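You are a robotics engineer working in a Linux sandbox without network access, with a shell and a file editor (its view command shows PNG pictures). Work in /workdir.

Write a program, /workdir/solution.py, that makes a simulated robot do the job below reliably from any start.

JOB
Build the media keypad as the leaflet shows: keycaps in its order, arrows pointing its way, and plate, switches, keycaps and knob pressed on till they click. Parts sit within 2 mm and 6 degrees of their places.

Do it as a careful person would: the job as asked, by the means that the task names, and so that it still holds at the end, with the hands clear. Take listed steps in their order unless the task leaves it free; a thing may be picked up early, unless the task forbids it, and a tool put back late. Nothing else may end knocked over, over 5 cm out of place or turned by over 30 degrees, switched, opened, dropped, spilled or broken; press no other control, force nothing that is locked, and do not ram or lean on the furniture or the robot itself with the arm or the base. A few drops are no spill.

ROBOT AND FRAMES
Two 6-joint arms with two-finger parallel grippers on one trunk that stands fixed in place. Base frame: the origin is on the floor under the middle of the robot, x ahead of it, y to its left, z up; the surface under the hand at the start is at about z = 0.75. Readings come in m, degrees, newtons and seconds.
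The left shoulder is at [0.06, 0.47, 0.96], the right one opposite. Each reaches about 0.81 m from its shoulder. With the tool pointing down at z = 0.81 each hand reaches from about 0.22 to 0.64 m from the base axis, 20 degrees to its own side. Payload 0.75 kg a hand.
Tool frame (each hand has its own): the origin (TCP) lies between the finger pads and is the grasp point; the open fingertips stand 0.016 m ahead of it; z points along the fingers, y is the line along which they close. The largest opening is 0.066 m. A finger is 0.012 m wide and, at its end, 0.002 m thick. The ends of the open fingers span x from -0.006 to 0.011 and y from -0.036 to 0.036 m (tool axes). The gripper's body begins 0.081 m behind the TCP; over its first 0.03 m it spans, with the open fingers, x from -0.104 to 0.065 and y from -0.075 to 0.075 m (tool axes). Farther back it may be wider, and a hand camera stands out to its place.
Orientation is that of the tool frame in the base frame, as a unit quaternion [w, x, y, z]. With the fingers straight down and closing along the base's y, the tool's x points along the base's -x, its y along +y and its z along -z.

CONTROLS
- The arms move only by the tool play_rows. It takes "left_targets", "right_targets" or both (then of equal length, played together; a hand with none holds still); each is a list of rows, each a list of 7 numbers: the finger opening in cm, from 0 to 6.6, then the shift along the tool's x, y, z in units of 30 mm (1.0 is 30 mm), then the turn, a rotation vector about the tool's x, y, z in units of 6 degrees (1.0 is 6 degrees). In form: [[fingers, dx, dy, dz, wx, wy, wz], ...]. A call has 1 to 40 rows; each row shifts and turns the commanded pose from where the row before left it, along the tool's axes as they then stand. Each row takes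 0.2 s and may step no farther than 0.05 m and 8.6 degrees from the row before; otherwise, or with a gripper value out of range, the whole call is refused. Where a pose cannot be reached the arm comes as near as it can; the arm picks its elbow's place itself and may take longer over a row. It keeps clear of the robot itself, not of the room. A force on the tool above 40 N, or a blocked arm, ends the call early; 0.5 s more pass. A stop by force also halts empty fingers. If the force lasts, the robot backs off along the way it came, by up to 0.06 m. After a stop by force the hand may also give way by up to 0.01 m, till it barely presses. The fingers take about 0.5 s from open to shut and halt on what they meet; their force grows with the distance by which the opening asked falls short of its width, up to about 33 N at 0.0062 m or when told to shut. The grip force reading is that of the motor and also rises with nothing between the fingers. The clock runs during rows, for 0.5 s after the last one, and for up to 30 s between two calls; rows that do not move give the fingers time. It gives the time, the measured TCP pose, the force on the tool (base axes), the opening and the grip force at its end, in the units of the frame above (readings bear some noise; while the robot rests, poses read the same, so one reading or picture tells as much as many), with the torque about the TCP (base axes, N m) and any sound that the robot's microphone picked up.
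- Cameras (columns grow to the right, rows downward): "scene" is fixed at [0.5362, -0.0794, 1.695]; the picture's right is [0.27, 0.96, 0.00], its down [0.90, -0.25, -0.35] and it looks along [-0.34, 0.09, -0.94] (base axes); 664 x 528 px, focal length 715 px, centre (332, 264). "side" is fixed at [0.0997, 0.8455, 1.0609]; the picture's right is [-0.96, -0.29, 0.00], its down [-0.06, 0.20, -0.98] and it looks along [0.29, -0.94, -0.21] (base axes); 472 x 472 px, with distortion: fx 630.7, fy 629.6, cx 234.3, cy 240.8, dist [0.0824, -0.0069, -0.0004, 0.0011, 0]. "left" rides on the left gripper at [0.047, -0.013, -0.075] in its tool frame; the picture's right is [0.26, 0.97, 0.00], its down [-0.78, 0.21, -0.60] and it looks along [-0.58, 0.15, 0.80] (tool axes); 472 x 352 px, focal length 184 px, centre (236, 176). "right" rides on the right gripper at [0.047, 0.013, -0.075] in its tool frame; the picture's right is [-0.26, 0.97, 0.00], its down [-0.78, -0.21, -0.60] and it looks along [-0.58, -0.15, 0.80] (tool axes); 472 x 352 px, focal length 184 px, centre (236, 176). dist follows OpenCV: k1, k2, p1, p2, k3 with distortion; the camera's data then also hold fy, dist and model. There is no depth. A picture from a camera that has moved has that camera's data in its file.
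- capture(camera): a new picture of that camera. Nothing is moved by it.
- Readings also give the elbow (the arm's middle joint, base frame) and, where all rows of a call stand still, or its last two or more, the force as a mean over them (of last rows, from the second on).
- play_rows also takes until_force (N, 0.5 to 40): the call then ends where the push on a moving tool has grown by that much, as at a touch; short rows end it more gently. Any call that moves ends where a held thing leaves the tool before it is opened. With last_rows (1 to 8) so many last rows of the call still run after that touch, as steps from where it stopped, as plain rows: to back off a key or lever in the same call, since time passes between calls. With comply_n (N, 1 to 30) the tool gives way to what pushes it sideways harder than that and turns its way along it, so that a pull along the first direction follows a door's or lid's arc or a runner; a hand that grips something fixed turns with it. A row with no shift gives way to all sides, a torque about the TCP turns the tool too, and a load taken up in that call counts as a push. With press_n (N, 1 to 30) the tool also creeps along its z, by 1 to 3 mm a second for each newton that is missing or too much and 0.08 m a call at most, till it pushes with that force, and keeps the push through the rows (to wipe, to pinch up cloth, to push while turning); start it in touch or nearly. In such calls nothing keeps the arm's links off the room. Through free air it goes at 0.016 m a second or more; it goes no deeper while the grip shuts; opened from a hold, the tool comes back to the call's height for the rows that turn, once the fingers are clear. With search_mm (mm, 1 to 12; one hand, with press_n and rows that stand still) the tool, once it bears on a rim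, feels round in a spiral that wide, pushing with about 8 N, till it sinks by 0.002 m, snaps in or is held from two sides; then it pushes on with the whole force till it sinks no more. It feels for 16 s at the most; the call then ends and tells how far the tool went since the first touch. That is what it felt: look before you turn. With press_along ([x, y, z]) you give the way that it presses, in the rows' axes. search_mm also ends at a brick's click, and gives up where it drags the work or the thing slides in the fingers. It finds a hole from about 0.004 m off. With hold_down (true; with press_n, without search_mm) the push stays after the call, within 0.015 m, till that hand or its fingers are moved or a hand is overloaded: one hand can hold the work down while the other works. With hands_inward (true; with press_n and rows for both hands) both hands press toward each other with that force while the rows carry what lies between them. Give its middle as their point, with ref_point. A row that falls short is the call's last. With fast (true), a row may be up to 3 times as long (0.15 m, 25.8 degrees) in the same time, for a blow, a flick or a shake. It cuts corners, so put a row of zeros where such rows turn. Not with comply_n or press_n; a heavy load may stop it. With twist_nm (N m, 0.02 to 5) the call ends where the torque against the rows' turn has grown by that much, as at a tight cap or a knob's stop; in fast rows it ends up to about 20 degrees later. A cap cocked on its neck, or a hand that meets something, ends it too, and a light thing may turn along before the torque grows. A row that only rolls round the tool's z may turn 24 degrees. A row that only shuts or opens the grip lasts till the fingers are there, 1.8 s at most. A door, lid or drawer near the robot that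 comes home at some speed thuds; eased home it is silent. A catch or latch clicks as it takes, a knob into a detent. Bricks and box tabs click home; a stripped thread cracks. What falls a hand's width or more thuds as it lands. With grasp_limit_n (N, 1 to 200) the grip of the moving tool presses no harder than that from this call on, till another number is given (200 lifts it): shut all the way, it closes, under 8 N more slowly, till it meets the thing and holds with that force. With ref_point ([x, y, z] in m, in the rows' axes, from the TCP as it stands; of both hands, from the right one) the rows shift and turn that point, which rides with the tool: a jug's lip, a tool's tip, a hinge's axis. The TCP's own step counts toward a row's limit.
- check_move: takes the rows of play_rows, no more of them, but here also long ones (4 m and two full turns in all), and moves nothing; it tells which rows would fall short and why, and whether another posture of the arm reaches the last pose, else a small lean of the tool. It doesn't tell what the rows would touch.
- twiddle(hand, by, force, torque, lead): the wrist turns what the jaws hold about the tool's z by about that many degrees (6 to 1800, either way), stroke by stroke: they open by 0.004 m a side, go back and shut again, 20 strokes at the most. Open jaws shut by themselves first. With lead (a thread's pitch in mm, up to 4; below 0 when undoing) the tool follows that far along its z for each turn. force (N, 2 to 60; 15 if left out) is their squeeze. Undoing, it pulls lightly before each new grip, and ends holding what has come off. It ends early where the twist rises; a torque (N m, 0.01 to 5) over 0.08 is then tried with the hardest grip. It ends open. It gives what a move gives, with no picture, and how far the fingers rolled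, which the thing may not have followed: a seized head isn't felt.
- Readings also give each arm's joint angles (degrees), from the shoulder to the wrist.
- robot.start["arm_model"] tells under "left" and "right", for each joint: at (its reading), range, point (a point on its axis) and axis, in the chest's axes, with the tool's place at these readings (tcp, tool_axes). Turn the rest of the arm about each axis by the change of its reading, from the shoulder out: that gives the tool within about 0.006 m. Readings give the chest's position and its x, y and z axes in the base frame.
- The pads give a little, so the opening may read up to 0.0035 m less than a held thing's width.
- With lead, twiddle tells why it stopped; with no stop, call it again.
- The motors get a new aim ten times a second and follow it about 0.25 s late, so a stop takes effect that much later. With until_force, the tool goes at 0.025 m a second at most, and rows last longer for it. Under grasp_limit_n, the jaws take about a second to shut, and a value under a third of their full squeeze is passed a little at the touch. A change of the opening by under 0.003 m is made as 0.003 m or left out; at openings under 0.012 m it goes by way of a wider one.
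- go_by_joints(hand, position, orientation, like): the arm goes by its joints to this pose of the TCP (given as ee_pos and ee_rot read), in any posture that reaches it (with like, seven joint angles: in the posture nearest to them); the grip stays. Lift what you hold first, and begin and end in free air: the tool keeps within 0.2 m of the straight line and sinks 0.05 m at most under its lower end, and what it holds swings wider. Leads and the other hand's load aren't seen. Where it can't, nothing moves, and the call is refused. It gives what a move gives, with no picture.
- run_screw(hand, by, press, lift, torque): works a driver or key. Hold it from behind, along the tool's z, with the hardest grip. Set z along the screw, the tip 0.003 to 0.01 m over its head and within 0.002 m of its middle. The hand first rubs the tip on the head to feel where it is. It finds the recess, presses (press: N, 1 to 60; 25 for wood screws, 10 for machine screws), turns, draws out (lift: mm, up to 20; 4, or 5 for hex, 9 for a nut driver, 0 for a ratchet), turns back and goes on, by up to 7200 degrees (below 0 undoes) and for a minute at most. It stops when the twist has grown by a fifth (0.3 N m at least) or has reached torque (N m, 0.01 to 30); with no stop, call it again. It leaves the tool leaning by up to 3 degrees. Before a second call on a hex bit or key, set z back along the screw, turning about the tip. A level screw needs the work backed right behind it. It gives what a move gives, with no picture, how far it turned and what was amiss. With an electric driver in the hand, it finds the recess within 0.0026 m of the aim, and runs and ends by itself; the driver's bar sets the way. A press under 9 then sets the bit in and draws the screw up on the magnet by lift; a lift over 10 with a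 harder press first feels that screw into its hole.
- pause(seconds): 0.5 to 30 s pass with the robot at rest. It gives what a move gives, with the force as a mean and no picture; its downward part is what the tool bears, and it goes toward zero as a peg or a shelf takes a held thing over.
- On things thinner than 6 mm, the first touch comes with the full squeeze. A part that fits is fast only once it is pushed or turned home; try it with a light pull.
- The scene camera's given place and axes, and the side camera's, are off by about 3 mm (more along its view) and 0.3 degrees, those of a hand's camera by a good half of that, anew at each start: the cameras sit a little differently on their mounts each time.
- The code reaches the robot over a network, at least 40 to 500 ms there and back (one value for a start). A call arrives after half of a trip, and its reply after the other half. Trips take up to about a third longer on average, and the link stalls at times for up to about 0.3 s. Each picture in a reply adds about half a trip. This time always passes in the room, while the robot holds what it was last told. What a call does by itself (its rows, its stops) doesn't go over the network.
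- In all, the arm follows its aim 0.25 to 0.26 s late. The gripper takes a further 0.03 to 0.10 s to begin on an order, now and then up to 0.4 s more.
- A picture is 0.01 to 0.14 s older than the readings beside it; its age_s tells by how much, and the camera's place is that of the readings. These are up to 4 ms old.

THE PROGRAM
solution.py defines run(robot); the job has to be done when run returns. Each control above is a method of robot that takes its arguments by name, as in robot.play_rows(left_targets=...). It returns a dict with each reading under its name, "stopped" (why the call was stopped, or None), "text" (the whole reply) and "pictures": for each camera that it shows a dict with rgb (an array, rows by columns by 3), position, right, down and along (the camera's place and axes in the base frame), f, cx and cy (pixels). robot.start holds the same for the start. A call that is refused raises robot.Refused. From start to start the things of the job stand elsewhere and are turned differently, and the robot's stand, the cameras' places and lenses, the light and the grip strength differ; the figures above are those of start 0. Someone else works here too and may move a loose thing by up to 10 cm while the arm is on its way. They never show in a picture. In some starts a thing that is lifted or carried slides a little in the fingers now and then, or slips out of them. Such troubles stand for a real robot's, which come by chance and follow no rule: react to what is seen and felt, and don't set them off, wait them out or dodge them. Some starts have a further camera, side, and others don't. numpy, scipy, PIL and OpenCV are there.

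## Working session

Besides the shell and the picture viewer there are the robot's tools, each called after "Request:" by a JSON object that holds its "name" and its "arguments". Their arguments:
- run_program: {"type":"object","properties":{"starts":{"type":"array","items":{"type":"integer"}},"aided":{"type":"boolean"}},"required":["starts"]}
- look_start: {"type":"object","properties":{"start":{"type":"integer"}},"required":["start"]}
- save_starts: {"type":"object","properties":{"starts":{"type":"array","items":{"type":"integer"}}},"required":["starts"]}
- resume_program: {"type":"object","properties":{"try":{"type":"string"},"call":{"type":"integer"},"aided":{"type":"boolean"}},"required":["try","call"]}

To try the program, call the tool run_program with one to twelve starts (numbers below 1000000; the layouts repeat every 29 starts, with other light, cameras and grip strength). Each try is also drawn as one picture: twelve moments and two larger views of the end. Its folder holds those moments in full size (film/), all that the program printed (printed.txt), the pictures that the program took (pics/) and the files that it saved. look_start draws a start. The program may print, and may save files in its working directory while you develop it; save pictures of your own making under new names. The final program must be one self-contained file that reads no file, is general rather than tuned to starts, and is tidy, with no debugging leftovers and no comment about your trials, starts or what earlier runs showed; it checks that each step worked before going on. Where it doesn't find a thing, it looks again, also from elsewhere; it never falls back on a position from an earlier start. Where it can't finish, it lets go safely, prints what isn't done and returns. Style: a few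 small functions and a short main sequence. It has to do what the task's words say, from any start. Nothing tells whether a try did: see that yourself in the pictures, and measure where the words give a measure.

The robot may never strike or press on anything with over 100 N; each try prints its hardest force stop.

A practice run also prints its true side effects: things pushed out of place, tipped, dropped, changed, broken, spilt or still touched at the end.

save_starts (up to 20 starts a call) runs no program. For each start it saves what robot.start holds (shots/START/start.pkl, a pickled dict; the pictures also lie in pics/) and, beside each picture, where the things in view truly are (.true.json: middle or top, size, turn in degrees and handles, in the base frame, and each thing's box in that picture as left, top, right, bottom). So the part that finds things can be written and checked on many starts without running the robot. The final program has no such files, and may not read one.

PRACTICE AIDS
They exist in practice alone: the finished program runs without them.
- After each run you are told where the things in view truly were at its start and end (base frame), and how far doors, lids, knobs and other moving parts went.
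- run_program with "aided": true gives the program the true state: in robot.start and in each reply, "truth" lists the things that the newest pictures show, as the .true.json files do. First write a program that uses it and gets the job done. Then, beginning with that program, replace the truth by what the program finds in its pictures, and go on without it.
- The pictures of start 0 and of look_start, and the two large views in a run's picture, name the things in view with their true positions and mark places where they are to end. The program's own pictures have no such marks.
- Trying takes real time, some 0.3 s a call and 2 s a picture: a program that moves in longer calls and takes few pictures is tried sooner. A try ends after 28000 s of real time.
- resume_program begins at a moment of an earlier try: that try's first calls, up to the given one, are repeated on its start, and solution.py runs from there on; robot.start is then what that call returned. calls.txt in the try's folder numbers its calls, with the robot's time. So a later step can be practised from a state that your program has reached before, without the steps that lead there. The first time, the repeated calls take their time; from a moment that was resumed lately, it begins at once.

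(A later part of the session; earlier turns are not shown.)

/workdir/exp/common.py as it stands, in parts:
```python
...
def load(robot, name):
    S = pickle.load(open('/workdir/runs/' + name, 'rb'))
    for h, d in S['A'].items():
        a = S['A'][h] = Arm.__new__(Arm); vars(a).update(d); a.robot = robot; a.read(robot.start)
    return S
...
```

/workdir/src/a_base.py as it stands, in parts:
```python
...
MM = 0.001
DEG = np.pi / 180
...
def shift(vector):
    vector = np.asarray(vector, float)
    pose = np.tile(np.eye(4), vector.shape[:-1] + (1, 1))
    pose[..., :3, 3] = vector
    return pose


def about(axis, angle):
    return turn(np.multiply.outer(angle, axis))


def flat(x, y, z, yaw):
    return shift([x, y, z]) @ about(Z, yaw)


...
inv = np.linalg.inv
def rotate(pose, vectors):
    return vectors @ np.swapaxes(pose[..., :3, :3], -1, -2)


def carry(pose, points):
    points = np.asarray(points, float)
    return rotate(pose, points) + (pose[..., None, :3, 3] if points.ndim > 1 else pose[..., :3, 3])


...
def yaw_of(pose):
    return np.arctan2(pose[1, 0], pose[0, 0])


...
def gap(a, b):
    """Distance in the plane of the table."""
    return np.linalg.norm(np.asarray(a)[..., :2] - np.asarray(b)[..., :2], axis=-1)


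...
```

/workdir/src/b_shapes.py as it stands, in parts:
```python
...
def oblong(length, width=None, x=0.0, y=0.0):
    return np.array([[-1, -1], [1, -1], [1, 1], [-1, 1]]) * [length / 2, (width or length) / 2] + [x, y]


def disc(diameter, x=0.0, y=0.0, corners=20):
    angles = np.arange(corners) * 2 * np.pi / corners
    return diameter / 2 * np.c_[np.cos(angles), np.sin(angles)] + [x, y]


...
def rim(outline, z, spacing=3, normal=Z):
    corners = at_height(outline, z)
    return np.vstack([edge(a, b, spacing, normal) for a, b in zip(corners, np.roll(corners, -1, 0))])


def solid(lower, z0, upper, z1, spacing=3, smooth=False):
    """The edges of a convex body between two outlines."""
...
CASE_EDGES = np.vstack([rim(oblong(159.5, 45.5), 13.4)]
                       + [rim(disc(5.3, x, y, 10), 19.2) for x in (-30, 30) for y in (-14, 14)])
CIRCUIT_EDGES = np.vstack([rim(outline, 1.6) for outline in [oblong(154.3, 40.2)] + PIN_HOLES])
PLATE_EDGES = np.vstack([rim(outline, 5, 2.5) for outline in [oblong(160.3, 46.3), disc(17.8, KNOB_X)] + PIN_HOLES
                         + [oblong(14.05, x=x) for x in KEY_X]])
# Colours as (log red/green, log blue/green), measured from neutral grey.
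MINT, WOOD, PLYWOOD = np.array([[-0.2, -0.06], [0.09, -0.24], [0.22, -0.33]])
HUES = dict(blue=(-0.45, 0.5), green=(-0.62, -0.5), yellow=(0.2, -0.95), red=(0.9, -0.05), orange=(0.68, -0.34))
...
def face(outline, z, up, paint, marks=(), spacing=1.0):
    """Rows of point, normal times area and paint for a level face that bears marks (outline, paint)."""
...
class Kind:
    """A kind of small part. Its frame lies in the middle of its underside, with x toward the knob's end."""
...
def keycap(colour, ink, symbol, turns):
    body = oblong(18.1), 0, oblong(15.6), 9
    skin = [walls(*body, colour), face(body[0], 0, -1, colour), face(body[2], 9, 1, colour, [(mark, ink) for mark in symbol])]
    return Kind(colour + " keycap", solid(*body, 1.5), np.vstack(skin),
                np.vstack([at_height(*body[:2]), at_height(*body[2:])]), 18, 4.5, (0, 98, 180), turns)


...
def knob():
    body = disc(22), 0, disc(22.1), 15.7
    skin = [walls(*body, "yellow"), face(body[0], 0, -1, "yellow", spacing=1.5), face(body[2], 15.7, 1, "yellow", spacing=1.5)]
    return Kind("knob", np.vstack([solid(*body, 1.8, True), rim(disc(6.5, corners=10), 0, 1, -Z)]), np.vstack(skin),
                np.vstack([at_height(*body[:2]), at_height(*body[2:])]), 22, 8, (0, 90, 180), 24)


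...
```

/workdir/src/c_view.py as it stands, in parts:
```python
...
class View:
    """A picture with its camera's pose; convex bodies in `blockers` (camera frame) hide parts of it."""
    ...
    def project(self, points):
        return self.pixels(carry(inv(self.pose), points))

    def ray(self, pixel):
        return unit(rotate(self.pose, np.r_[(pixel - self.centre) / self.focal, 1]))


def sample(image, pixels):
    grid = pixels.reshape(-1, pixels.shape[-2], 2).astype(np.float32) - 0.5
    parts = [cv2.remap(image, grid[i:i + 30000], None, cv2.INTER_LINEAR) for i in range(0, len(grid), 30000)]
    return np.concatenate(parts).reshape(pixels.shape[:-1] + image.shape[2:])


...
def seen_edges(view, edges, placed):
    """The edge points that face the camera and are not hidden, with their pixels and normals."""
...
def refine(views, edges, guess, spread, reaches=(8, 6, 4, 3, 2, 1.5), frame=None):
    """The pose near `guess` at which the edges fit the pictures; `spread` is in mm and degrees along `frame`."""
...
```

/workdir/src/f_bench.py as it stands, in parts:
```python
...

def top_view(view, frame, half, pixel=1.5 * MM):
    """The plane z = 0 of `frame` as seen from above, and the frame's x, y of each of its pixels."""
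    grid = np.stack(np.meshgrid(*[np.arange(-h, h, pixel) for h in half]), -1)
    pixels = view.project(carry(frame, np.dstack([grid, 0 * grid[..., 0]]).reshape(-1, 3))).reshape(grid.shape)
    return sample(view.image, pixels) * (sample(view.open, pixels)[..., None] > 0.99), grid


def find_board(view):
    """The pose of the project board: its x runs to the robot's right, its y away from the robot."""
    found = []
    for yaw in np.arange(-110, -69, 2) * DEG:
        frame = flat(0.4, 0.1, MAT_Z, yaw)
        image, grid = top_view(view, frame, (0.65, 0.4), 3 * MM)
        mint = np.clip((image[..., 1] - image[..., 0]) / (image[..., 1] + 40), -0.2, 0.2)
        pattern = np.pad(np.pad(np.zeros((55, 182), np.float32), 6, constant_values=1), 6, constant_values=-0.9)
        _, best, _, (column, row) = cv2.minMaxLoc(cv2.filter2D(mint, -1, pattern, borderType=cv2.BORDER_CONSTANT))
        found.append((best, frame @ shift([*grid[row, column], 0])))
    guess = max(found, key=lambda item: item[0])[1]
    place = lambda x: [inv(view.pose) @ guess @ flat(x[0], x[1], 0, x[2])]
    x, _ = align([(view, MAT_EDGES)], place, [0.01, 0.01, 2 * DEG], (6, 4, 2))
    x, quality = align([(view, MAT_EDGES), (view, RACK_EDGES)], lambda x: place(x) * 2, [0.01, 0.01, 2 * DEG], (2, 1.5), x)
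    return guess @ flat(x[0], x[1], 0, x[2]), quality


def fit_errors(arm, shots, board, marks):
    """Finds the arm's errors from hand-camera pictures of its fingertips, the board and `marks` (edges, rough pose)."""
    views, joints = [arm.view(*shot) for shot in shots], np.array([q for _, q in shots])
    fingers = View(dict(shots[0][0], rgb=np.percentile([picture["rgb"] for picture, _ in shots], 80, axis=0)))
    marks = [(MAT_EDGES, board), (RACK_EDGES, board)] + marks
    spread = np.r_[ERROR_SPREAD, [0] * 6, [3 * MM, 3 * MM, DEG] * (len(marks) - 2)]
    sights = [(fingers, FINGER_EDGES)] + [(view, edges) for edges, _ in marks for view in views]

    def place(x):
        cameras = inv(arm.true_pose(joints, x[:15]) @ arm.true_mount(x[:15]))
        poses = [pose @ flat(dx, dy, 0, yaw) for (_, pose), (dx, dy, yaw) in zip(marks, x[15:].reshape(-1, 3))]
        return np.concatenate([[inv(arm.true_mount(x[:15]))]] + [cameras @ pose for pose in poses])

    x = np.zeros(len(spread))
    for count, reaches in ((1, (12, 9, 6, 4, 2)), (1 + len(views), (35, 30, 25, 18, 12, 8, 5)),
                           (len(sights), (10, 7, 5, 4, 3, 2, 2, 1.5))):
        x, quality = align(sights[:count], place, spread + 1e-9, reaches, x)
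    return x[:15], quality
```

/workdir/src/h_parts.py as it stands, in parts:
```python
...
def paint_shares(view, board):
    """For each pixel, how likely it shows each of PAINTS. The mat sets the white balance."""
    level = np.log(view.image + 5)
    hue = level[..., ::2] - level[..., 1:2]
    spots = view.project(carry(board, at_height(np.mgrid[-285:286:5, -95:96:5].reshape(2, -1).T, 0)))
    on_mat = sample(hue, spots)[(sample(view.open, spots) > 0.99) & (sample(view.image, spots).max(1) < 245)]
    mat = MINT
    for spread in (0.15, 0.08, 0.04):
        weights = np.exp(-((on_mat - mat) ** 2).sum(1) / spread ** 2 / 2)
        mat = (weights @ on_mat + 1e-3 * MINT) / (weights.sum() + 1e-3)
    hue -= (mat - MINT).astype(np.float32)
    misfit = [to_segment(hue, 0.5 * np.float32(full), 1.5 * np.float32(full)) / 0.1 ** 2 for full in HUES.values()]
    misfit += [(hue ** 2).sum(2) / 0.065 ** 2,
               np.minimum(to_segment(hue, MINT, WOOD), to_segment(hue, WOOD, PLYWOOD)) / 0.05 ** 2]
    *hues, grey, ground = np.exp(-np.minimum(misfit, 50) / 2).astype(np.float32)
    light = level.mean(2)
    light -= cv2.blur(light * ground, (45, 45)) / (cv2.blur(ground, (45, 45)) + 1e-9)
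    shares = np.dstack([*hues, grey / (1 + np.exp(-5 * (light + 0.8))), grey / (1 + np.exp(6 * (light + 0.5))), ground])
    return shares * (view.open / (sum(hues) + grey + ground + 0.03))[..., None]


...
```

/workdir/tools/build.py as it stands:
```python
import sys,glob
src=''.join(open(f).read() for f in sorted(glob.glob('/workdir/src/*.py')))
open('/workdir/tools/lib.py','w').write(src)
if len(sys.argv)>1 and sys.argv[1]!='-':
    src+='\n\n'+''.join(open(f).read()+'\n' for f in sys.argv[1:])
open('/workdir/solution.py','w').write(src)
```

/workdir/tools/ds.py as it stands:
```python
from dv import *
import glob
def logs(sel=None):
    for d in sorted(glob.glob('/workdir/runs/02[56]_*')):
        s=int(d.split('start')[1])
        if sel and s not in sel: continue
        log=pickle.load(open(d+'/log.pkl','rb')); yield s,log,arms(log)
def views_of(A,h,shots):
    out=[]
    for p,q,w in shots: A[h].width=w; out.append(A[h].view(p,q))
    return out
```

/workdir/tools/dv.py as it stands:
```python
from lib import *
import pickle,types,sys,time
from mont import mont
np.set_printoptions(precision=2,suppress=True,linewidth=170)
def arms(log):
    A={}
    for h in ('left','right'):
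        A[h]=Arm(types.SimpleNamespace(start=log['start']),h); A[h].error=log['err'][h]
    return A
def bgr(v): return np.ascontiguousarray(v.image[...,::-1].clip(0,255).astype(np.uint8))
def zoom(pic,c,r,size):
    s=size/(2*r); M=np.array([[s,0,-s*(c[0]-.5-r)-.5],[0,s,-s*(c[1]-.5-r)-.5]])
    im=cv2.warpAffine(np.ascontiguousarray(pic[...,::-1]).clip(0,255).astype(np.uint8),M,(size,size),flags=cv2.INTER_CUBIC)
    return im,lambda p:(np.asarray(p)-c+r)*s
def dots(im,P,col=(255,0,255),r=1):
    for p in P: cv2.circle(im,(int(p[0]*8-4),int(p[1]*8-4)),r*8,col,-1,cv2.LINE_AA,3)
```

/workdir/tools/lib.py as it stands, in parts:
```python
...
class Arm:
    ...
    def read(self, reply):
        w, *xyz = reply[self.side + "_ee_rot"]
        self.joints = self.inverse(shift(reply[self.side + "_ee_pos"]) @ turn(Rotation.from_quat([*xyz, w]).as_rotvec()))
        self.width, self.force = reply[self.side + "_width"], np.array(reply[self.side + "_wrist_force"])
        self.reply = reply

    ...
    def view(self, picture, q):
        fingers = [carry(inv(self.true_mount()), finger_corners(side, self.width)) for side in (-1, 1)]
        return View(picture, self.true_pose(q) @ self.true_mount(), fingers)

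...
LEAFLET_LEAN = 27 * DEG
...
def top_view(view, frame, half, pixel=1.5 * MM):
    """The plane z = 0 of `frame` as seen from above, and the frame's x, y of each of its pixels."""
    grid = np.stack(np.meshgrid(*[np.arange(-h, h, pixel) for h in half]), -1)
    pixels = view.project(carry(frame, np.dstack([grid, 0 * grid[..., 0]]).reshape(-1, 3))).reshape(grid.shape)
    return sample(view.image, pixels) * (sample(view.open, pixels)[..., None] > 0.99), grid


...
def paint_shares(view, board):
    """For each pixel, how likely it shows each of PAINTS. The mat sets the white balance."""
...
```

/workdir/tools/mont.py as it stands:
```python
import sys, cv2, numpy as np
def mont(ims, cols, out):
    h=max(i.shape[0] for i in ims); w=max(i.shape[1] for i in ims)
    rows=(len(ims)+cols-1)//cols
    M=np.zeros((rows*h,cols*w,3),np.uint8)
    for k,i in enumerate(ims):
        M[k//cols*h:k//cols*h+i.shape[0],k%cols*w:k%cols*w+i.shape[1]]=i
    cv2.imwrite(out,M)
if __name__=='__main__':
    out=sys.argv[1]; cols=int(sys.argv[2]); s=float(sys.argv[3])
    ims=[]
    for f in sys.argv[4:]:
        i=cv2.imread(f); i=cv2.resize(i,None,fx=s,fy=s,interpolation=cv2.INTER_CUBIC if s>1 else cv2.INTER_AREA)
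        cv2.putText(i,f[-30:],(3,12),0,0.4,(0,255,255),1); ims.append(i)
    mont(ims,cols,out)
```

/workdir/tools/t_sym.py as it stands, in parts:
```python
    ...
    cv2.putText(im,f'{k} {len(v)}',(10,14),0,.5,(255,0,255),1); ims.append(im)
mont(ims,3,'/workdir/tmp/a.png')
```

```bash
cd /workdir/tools; cat >> ds.py <<'E'
PAL=np.array([(255,60,0),(0,160,0),(0,220,220),(0,0,255),(0,130,255),(255,255,255),(255,0,255),(60,60,60)],np.float32)[:,::-1]
def painted(v): return (v.shares@PAL).clip(0,255)
def overlay(v,c,kind=None,pose=None,r=30,size=120,img=None):
    im,f=zoom(v.image if img is None else img,v.project(np.array([c]))[0],r,size)
    if kind: dots(im,f(seen_edges(v,kind.edges,inv(v.pose)@pose)[1]),(0,255,0),0)
    return im
E
cat > t_sh.py <<'E'
from ds import *
want=[tuple(map(int,a.split(','))) for a in sys.argv[1:]]; ims=[]
for s,log,A in logs({w[0] for w in want}):
    for k,(h,t,shots,n) in enumerate(log['close']):
        if (s,k) not in want: continue
        V=views_of(A,h,shots); c=carry(log['fix'],t['centre'])
        for v in (V+V)[:3]:
            v.shares=paint_shares(v,log['board']); ims+=[overlay(v,c),overlay(v,c,img=painted(v))]; cv2.putText(ims[-2],f'{s},{k}',(2,12),0,.4,(255,0,255),1)
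mont(ims,12,'/workdir/tmp/a.png')
E
python3 t_sh.py 31,0 31,4 31,5 49,4 49,7 49,10 29,6 36,0 36,1 36,3 41,4 53,0 55,8 55,9 42,2 36,8
```

```text
(no output)
```

View /workdir/tmp/a.png

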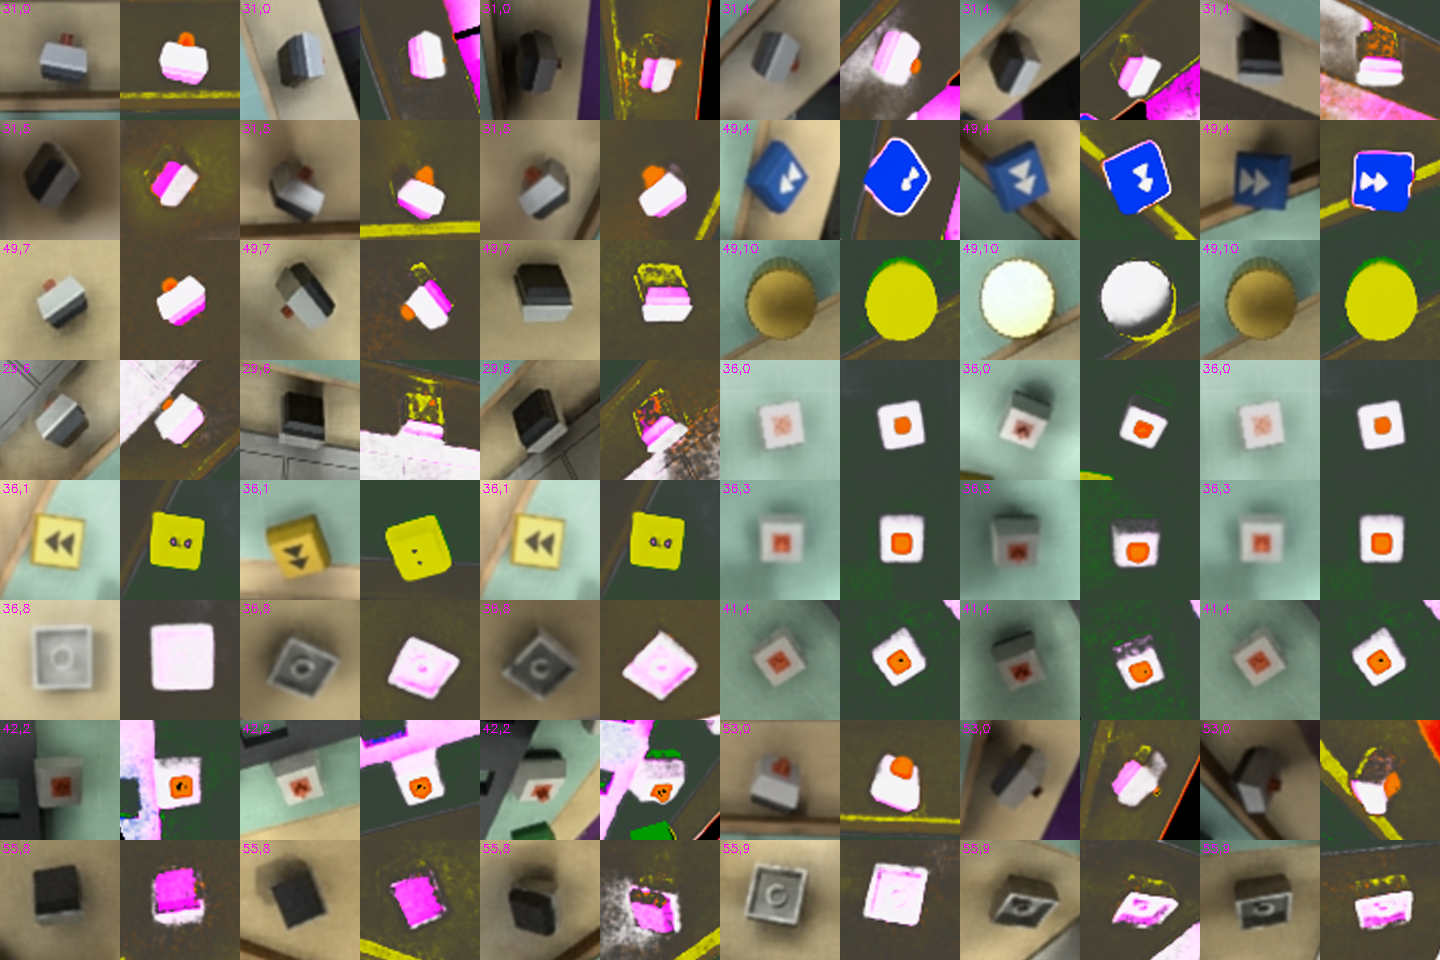

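```bash
cd /workdir/tools; cat > t_tab.py <<'E'
from ds import *
ims=[]
for s,log,A in logs():
    v=View(log['scene']); B=log['board']; v.shares=paint_shares(v,B)
    F=B@shift([0.02,0,-.011]); im,g=top_view(v,F,(.39,.18),1.1*MM); im=np.ascontiguousarray(im[::-1,:,::-1].clip(0,255).astype(np.uint8))
    l=[t for t in log['things']+list(log['start']['truth']) if t['name']=='leaflet']
    if l:
        L=inv(B)@log['fix']@flat(*l[0]['centre'][:2],0,l[0]['yaw']*DEG)@shift([0,-.0965,0]); print(s,L[:2,3]/MM,yaw_of(L)/DEG)
    cv2.putText(im,str(s),(2,12),0,.5,(255,0,255),1); ims.append(im)
mont(ims[:8],2,'/workdir/tmp/a.png')
E
python3 t_tab.py
```

```text
31 [  0.  131.5] 7.884743147053119e-18
29 [  0.  131.5] 3.080906818978709e-18
33 [ 16.69 134.  ] -1.999999999999994
34 [ -1.  130.5] 5.706102613464174e-18
36 [  0.  131.5] -5.508216313874634e-18
39 [  0.  131.5] 3.432107083529099e-20
41 [  0.  131.5] -2.023007217291659e-17
42 [  0.  131.5] -1.1286996349901175e-17
53 [ -3.62 132.45] 2.000000000000007
55 [  0.  131.5] -1.852653827558377e-18
```

View /workdir/tmp/a.png

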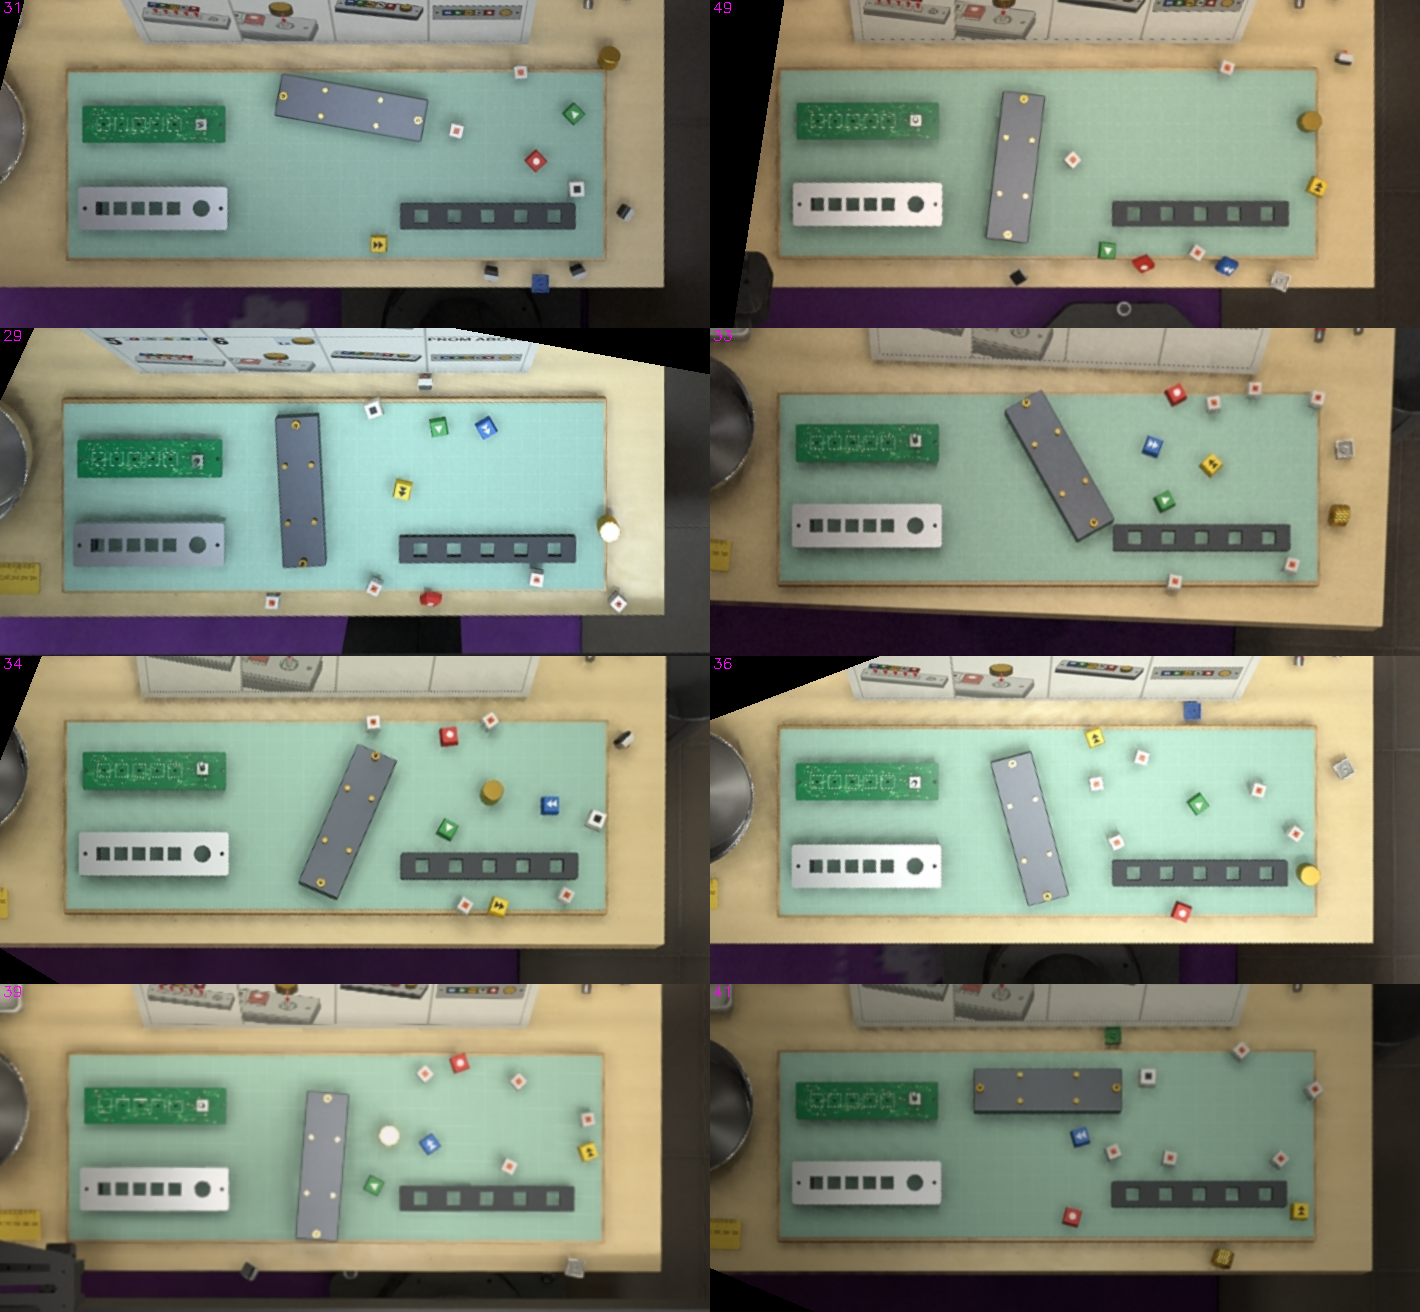

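```bash
cd /workdir; python3 - <<'E'
p='src/b_shapes.py'; s=open(p).read()
s=s.replace("[0.22, -0.33]]","[0.26, -0.42]]")
s=s.replace('''    return Kind(colour + " keycap", solid(*body, 1.5), np.vstack(skin),''','''    edges = [solid(*body, 1.5), rim(oblong(16), 0, 2.5, -Z), rim(disc(5.5, corners=8), 1, 1, -Z)]
    return Kind(colour + " keycap", np.vstack(edges + [rim(mark, 9, 1.5) for mark in symbol]), np.vstack(skin),''')
s=s.replace('''face(body[0], 0, -1, "yellow", spacing=1.5), face(body[2], 15.7, 1, "yellow", spacing=1.5)]''','''face(body[0], 0, -1, "yellow", spacing=1.5), face(body[2], 15.7, 1, "yellow", spacing=1.5)]''')
open(p,'w').write(s)
p='src/c_view.py'; s=open(p).read()
old=s[s.index("    def ray("):s.index("def sample(")]
s=s.replace(old,'''    def hits(self, pixels, z):
        """Where the rays through these pixels meet the level z."""
        rays = rotate(self.pose, np.insert((pixels - self.centre) / self.focal, 2, 1, axis=-1))
        return self.pose[:3, 3] + rays * (z - self.pose[2, 3]) / np.minimum(rays[..., 2:], -0.01)


''')
open(p,'w').write(s)
p='src/f_bench.py'; s=open(p).read()
old=s[s.index("def top_view("):s.index("def find_board(")]
s=s.replace(old,'''def top_view(view, image, frame, half, pixel):
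    """The plane z = 0 of `frame` as seen from above, and the frame's x, y of each of its pixels."""
    grid = np.stack(np.meshgrid(*[np.arange(-h, h, pixel) for h in half]), -1)
    pixels = view.project(carry(frame, np.insert(grid, 2, 0, axis=-1).reshape(-1, 3))).reshape(grid.shape)
    return sample(image * view.open, pixels), grid


''')
s=s.replace('''    found = []
    for yaw in np.arange(-110''','''    found, (red, green, _) = [], np.moveaxis(view.image, -1, 0)
    for yaw in np.arange(-110''')
s=s.replace('''        image, grid = top_view(view, frame, (0.65, 0.4), 3 * MM)
        mint = np.clip((image[..., 1] - image[..., 0]) / (image[..., 1] + 40), -0.2, 0.2)
''','''        mint, grid = top_view(view, np.clip((green - red) / (green + 40), -0.2, 0.2), frame, (0.65, 0.4), 3 * MM)
''')
s=s.replace('''def fit_errors(''','''def find_leaflet(view, board):
    """The pose of the middle of the leaflet's foot, at the height of the mat."""
    x, y = np.array([(x, 0) for x in range(-200, 201, 5)] + [(x, y) for x in (-210, 210) for y in range(5, 60, 3)]).T
    border = np.c_[x, y * np.sin(LEAFLET_LEAN), y * np.cos(LEAFLET_LEAN) - 11] * MM
    inward = np.where((y > 0)[:, None], -np.sign(x)[:, None] * X, Y) * 2 * MM
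    dx, dy, yaw = np.mgrid[-24:25:3, -12:13, -4:4.1:0.5].reshape(3, -1)
    poses = board @ shift(np.c_[dx, dy + 132, 0 * dx] * MM) @ about(Z, yaw * DEG)
    bluish = np.log((view.image[..., 2] + 5) / (view.image[..., 0] + 5))
    step = sample(bluish, view.project(carry(poses, border + inward))) - sample(bluish, view.project(carry(poses, border - inward)))
    return poses[np.argmax(step.clip(-0.3, 0.3).sum(1) - np.hypot(dx, 3 * dy) / 30)]


def find_oblongs(view, board, count=4):
    """Rough poses of the likeliest things of the keypad's size on the mat."""
    cover, found = 1 - view.shares[..., -1], []
    for yaw in np.arange(0, 180, 3) * DEG:
        frame = board @ flat(0, 0, 13 * MM, yaw)
        image, grid = top_view(view, cover, frame, (0.33, 0.33), 3 * MM)
        fit = 2.4 * cv2.blur(image, (53, 15)) - 2 * cv2.blur(image, (59, 21))
        fit *= (abs(grid @ about(Z, yaw)[:2, :2].T) < [0.29, 0.11]).all(-1)
        found += [(fit[peak], frame @ shift([*grid[peak], -13 * MM])) for peak in peaks(fit, 5, 0.2)]
    poses = []
    for _, pose in sorted(found, key=lambda item: -item[0]):
        if all(gap(pose[:3, 3], other[:3, 3]) > 45 * MM for other in poses):
            poses.append(pose)
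    return poses[:count]


def peaks(image, radius, least):
    return list(zip(*np.nonzero((image >= cv2.dilate(image, np.ones((2 * radius + 1,) * 2))) & (image > least))))


def fit_errors(''')
open(p,'w').write(s)
p='src/h_parts.py'; s=open(p).read()
s=s.replace('''    shares = np.dstack([*hues, grey / (1 + np.exp(-5 * (light + 0.8))), grey / (1 + np.exp(6 * (light + 0.5))), ground])
''','''    pale, dark, lit = 1 / (1 + np.exp([-5 * (light + 0.8), 6 * (light + 0.5), -8 * (light + 0.65)]))
    shares = np.dstack([*hues, grey * pale, grey * dark + ground * (1 - lit), ground * lit])
''')
open(p,'w').write(s)
E
python3 tools/build.py; cd tools; cat > t_big.py <<'E'
from ds import *
for s,log,A in logs():
    v=View(log['scene']); B,q=find_board(v); v.shares=paint_shares(v,B); t0=time.time()
    L=find_leaflet(v,B); t1=time.time(); O=find_oblongs(v,B); t2=time.time()
    l=[t for t in log['things']+list(log['start']['truth']) if t['name']=='leaflet']
    d=inv(log['fix']@flat(*l[0]['centre'][:2],0,l[0]['yaw']*DEG)@shift([0,-.0965,0]))@L if l else inv(B)@L
    print(s,'%.2f'%q,'leaf',d[:2,3]/MM,'%.1f'%(yaw_of(d)/DEG),'%.1f %.1f'%(t1-t0,t2-t1))
    for P in O:
        near=[t for t in log['things'] if gap(carry(log['fix'],t['centre']),P[:3,3])<.02 and t['size'][0]>.1 and t['size'][0]<.2]
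        out=[]
        for E,z in((CASE_EDGES,0),(CIRCUIT_EDGES,8),(PLATE_EDGES,8)):
            r=[refine([v],E,P@flat(0,0,z*MM,a),(3,3,.1,.1,.1,2),(4,3,2,1.5)) for a in(0,np.pi)]; out+=['%.2f/%.2f'%(r[0][1],r[1][1])]
        print('    ',near[0]['name'] if near else '-',*out,'%.1f'%(gap(carry(log['fix'],near[0]['centre']),P[:3,3])/MM) if near else '')
E
python3 t_big.py
```

```text
31 0.78 leaf [-0.  -0.5] 0.0 0.1 0.3
     keypad circuit board 0.39/0.39 0.79/0.79 0.31/0.22 0.0
     keypad case 0.73/0.72 0.40/0.40 0.41/0.40 1.4
     switch plate 0.62/0.62 0.45/0.45 0.85/0.60 0.0
     - 0.12/0.13 0.40/0.40 0.14/0.17 
49 0.77 leaf [  0. 132.] 0.0 0.1 0.2
     keypad case 0.63/0.63 0.41/0.41 0.34/0.35 0.8
     keypad circuit board 0.24/0.24 0.63/0.63 0.23/0.18 0.0
     switch plate 0.67/0.67 0.42/0.41 0.92/0.68 0.0
     - 0.13/0.13 0.14/0.14 0.14/0.14 
29 0.62 leaf [-0.  -1.5] 0.0 0.1 0.3
     keypad circuit board 0.44/0.44 0.60/0.61 0.42/0.41 4.2
     keypad case 0.62/0.62 0.48/0.48 0.35/0.35 2.3
     switch plate 0.37/0.37 0.38/0.38 0.67/0.46 3.0
     - 0.41/0.42 0.43/0.43 0.37/0.35 
33 0.64 leaf [1.21 3.04] -0.0 0.1 0.2
     keypad circuit board 0.40/0.41 0.64/0.64 0.36/0.34 2.9
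     keypad case 0.54/0.55 0.36/0.37 0.34/0.34 1.7
     switch plate 0.61/0.61 0.44/0.44 0.90/0.65 0.4
     - 0.16/0.15 0.36/0.34 0.19/0.20 
34 0.56 leaf [1.  4.5] 0.0 0.1 0.3
     keypad circuit board 0.34/0.34 0.61/0.61 0.38/0.30 3.0
     keypad case 0.67/0.67 0.37/0.38 0.44/0.45 3.5
     switch plate 0.58/0.58 0.42/0.41 0.89/0.63 3.0
     - 0.11/0.11 0.41/0.41 0.18/0.18 
36 0.71 leaf [-0.  -0.5] -0.0 0.1 0.3
     keypad case 0.69/0.70 0.43/0.43 0.43/0.43 0.5
     keypad circuit board 0.27/0.27 0.65/0.65 0.25/0.18 0.0
     switch plate 0.62/0.62 0.45/0.43 0.90/0.64 0.0
     - 0.17/0.17 0.37/0.36 0.13/0.18 
39 0.53 leaf [-0.   0.5] 0.0 0.1 0.2
     keypad case 0.46/0.46 0.31/0.31 0.29/0.29 2.1
     keypad circuit board 0.20/0.19 0.64/0.64 0.20/0.14 0.0
     switch plate 0.64/0.64 0.43/0.42 0.83/0.58 0.0
     - 0.27/0.28 0.22/0.22 0.16/0.16 
41 0.55 leaf [-0.   1.5] -0.0 0.1 0.3
     keypad circuit board 0.39/0.38 0.57/0.56 0.28/0.32 3.0
     keypad case 0.81/0.81 0.45/0.46 0.43/0.42 1.0
     switch plate 0.67/0.67 0.44/0.43 0.89/0.64 0.0
     - 0.22/0.22 0.32/0.32 0.19/0.20 
42 0.71 leaf [-0.   2.5] -0.0 0.1 0.3
     keypad circuit board 0.37/0.36 0.58/0.59 0.31/0.30 3.0
     keypad case 0.57/0.54 0.31/0.31 0.41/0.40 2.9
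     switch plate 0.60/0.60 0.43/0.43 0.83/0.60 0.0
     - 0.26/0.26 0.24/0.24 0.21/0.23 
51 0.74 leaf [  0. 132.] -0.0 0.1 0.3
     keypad case 0.52/0.52 0.35/0.35 0.30/0.30 1.0
     keypad circuit board 0.36/0.36 0.77/0.77 0.25/0.30 0.0
     switch plate 0.59/0.59 0.39/0.39 0.83/0.58 0.0
     - 0.19/0.17 0.21/0.21 0.18/0.16 
53 0.48 leaf [-2.39 -0.37] -0.0 0.1 0.3
     keypad circuit board 0.25/0.44 0.76/0.76 0.33/0.24 0.7
     keypad case 0.64/0.66 0.35/0.36 0.44/0.44 1.4
     switch plate 0.51/0.51 0.29/0.29 0.72/0.50 1.3
     - 0.31/0.31 0.45/0.46 0.21/0.20 
55 0.81 leaf [-0.   0.5] -0.0 0.1 0.3
     keypad case 0.61/0.60 0.38/0.40 0.44/0.43 0.6
     keypad circuit board 0.41/0.41 0.81/0.81 0.32/0.24 0.0
     switch plate 0.59/0.59 0.44/0.44 0.86/0.60 0.0
     - 0.21/0.21 0.33/0.33 0.20/0.17 
```

```bash
cd /workdir; cat exp/e1.py exp/e9.py exp/e10.py | cut -c1-260
```

```text
def run(robot):
    L, R = Arm(robot, 'left'), Arm(robot, 'right')
    for a in (L, R):
        a.swing(a.joints_for(parking(a)))
    r = robot.capture(camera='scene'); scene = r['pictures']['scene']; things = robot.start['truth']
    board, q = find_board(View(scene))
    tb = truth_pose(named(things, 'project')[0], MAT_Z); fix = board @ inv(tb)
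    log = dict(start=robot.start, scene=scene, things=things, board=board, cal={}, err={}, close=[])
    for a in (R, L):
        q, shots = calibrate(a, board); say(a.side, q, len(shots), a.error[:6] / DEG, a.error[6:9] / MM, a.error[12:] / MM, a.reply['time'])
        log['cal'][a.side] = shots; log['err'][a.side] = a.error
        for t in things:
            if t['name'] in ('leaflet', 'project board'): continue
            P = fix @ truth_pose(t); big = t['size'][0] > 0.1
            d = [gap(P[:3, 3], b.shoulder) for b in (L, R)]
            if (a is L) != (big or d[0] < d[1]): continue
            out = P[:3, 3] - a.shoulder; rad = np.arctan2(out[1], out[0])
            yaw = rad + wrap(yaw_of(P) - rad, np.pi if big else np.pi / 2)
            up = pointing_down(P[:3, 3] * [1, 1, 0] + [0, 0, 0.86], yaw)
            if not a.reaches(up) or up[0, 3] < 0.22: say('skip', t['name']); continue
            a.swing(a.joints_for(up))
            for z in (0.84, 0.81 if big else 0.80):
                goal = moved_to(up, [*up[:2, 3], z])
                a.slide(goal); m1 = (a.pose - goal)[:3, 3] / MM; a.settle(goal); m2 = (a.pose - goal)[:3, 3] / MM
                say(t['name'], z, m1, m2, a.reply['stopped'], a.reply['time'])
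                log['close'].append((a.side, t, P, a.snap()))
            a.slide(up)
        say(a.lead / DEG)
        a.swing(a.joints_for(parking(a)))
    pickle.dump(log, open('log.pkl', 'wb'))
def main(robot):
    S = load(robot, '019_start11/s7.pkl'); a = S['A']['left']; resetlead(a)
    t = [t for t in named(S['things'], 'key switch') if abs(t['centre'][1] + 0.083) < .002][0]
    held = fetch(a, S['fix'] @ truth_pose(t), SWITCH_EDGES, 6.5, 200)
    travel(a, S['plate'] @ shift([KEY_X[3] * MM, 0, 25 * MM]) @ inv(held), 0.85)
    presstest(a, stab(a, S, SWITCH_EDGES, held, KEY_X[3], 1, 5), 16, (8, 14, 20, 26, 32, 38))
    seat = S['plate'] @ shift([KEY_X[2] * MM, 0, 0]); P = seat @ shift([0, 0, 10.9 * MM]); G = gripping(0, 2.5)
    a.set_grip(0.03); a.slide(lifted(P @ G, 18)); a.slide(lifted(P @ G, 8)); a.settle(P @ G); a.set_grip(0, grasp_limit_n=200); held = inv(a.pose) @ P
    a.slide(lifted(P @ G, 25), touching=True); held = inhand(a, CAP_EDGES, held)
    presstest(a, stab(a, S, CAP_EDGES, held, KEY_X[3], 10.5, 15), 19.5, (8, 14, 20, 26, 32, 38)); say(a.clicks); save(S, 's8.pkl')
def big(a, S, i, edges, tipz, seat):
    case, part = S['P'][0], S['P'][i]
    G = gripping(0, tipz)
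    travel(a, lifted(part @ G, 45)); part, q = refine([look(a)], edges, part, (3, 3, .5, .3, .3, 1)); say('part', q, fmt(inv(S['P'][i]) @ part))
    a.set_grip(0.062); a.slide(lifted(part @ G, 12)); a.settle(part @ G, 1 * MM); rep(a, 'down')
    a.set_grip(0, grasp_limit_n=25); rep(a, 'grip'); held = inv(a.pose) @ part
    a.slide(lifted(a.pose, 50)); rep(a, 'lift'); v = look(a, 'held')
    h2, q = refine([v], edges, a.pose @ held, (2, 1, 2, 1, 2, 1)); say('held', q, fmt(inv(a.pose @ held) @ h2)); held = inv(a.pose) @ h2
    goal = case @ shift([0, 0, seat * MM]) @ inv(held)
    travel(a, lifted(goal, 25)); a.settle(lifted(goal, 10)); look(a, 'over'); say('miss', fmt(inv(case) @ a.pose @ held))
    for d in (6, 3, 0, -2):
        a.slide(lifted(goal, d), 1.5 * MM, True); rep(a, d); say('   ', fmt(inv(case) @ a.pose @ held))
    look(a, 'placed'); a.set_grip(0.060); rep(a, 'open'); a.slide(lifted(goal, 35), touching=True); v = look(a, 'after')
    p, q = refine([v], edges, case @ shift([0, 0, seat * MM]), (2, 2, 3, 1, 1, 1)); say('after', q, fmt(inv(case) @ p))
def main(robot):
    S = setup(robot); a = S['A']['left']; case = S['P'][0]; G = gripping(0, 4)
    travel(a, lifted(case @ G, 50)); case, q = refine([look(a)], CASE_EDGES, case, (3, 3, .5, .3, .3, 1))
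    a.slide(lifted(case @ G, 12)); a.settle(case @ G, MM); a.set_grip(0, grasp_limit_n=200); rep(a, 'case grip'); a.slide(lifted(a.pose, 60)); rep(a, 'up'); look(a, 'case')
    case = shift([-0.05, 0.02, 0]) @ case; goal = case @ about(Z, np.pi) @ G
    travel(a, lifted(goal, 20)); a.settle(lifted(goal, 5), MM); a.slide(lifted(goal, -1), 2 * MM, True); a.set_grip(0.064); a.slide(lifted(goal, 50), touching=True); look(a, 'case')
    travel(a, lifted(case @ G, 50)); case, q = refine([look(a, 'case')], CASE_EDGES, case, (3, 3, .5, .3, .3, 1)); S['P'][0] = case
    big(a, S, 1, CIRCUIT_EDGES, -3.5, 19.2); big(a, S, 2, PLATE_EDGES, 0.3, 21.5)
    presstest(a, case, 26.5, (10, 16, 22, 26, 30, 34, 38, 41), 0.028); S['plate'] = case @ shift([0, 0, 20.6 * MM]); save(S, 's3.pkl')
    t = [t for t in named(S['things'], 'keycap') if abs(t['centre'][1] - 0.051) < .002][0]
    P = S['fix'] @ truth_pose(t); P = flat(*P[:2, 3], MAT_Z, yaw_of(P) - np.pi / 2)
    travel(a, lifted(P @ gripping(0, 2), 25)); P, q = refine([look(a, 'pre')], CAP_EDGES, P, (3, 3, .2, .2, .2, 3)); say('cap', q)
    G = gripping(0, 5, -42 * DEG); a.set_grip(0.032); travel(a, P @ G @ shift([0, 0, -0.03])); a.slide(P @ G @ shift([0, 0, -0.012])); a.settle(P @ G); look(a, 'lean'); a.set_grip(0, grasp_limit_n=200); rep(a, 'grip', inv(P @ G) @ a.pose)
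    held = inv(a.pose) @ P; a.slide(lifted(a.pose, 40)); held = inhand(a, CAP_EDGES, held)
    Q = flat(0.33, 0.22, MAT_Z, -60 * DEG) @ about(Y, 94 * DEG)
    corners = np.vstack([at_height(oblong(18), 0), at_height(oblong(15.5), 9)]); Q[2, 3] += MAT_Z - carry(Q, corners)[:, 2].min()
    goal = Q @ inv(held); say('goal lean', tilt_of(goal) / DEG, goal[2, 3], a.joints_for(goal) / DEG)
    travel(a, lifted(goal, 25)); a.slide(lifted(goal, 8)); a.settle(lifted(goal, 4)); a.slide(lifted(goal, 0), 1.5 * MM, True); rep(a, 'down', inv(goal) @ a.pose); look(a, 'side')
    a.set_grip(0.028); look(a, 'side'); a.slide(a.pose @ shift([0, 0, -0.03]), touching=True); look(a, 'side'); save(S, 's9.pkl')
```

```bash
cd /workdir/tools; ls ../runs/022_start11/ ../runs/022_start11/film | head -40; cat > t_st.py <<'E'
from dv import *
S=pickle.load(open('/workdir/runs/022_start11/s3.pkl','rb')); P=pickle.load(open('/workdir/runs/022_start11/pics.pkl','rb')); ims=[]
for tag,pic,C,T,w in P:
    v=View(pic,C); F=S['board']@shift([-.195,0,.008]); 
    im=np.dstack([top_view(v,v.image[...,i],F,(.11,.09),.5*MM)[0] for i in(2,1,0)])[::-1].clip(0,255).astype(np.uint8).copy()
    for i in range(-100,101,20): cv2.line(im,(220+2*i,350),(220+2*i,360),(255,0,255)); cv2.line(im,(0,180+2*i),(8,180+2*i),(255,0,255))
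    cv2.putText(im,tag,(10,14),0,.5,(255,0,255),1); ims.append(im)
mont(ims[4:13],3,'/workdir/tmp/a.png')
E
python3 t_st.py
```

```text
../runs/022_start11/:
calls.txt
film
film.png
out.txt
pics
pics.pkl
printed.txt
s3.pkl
solution.py

../runs/022_start11/film:
00_0s.png
01_10s.png
02_21s.png
03_37s.png
04_48s.png
05_59s.png
06_69s.png
07_80s.png
08_90s.png
09_108s.png
10_120s.png
11_131s.png
```

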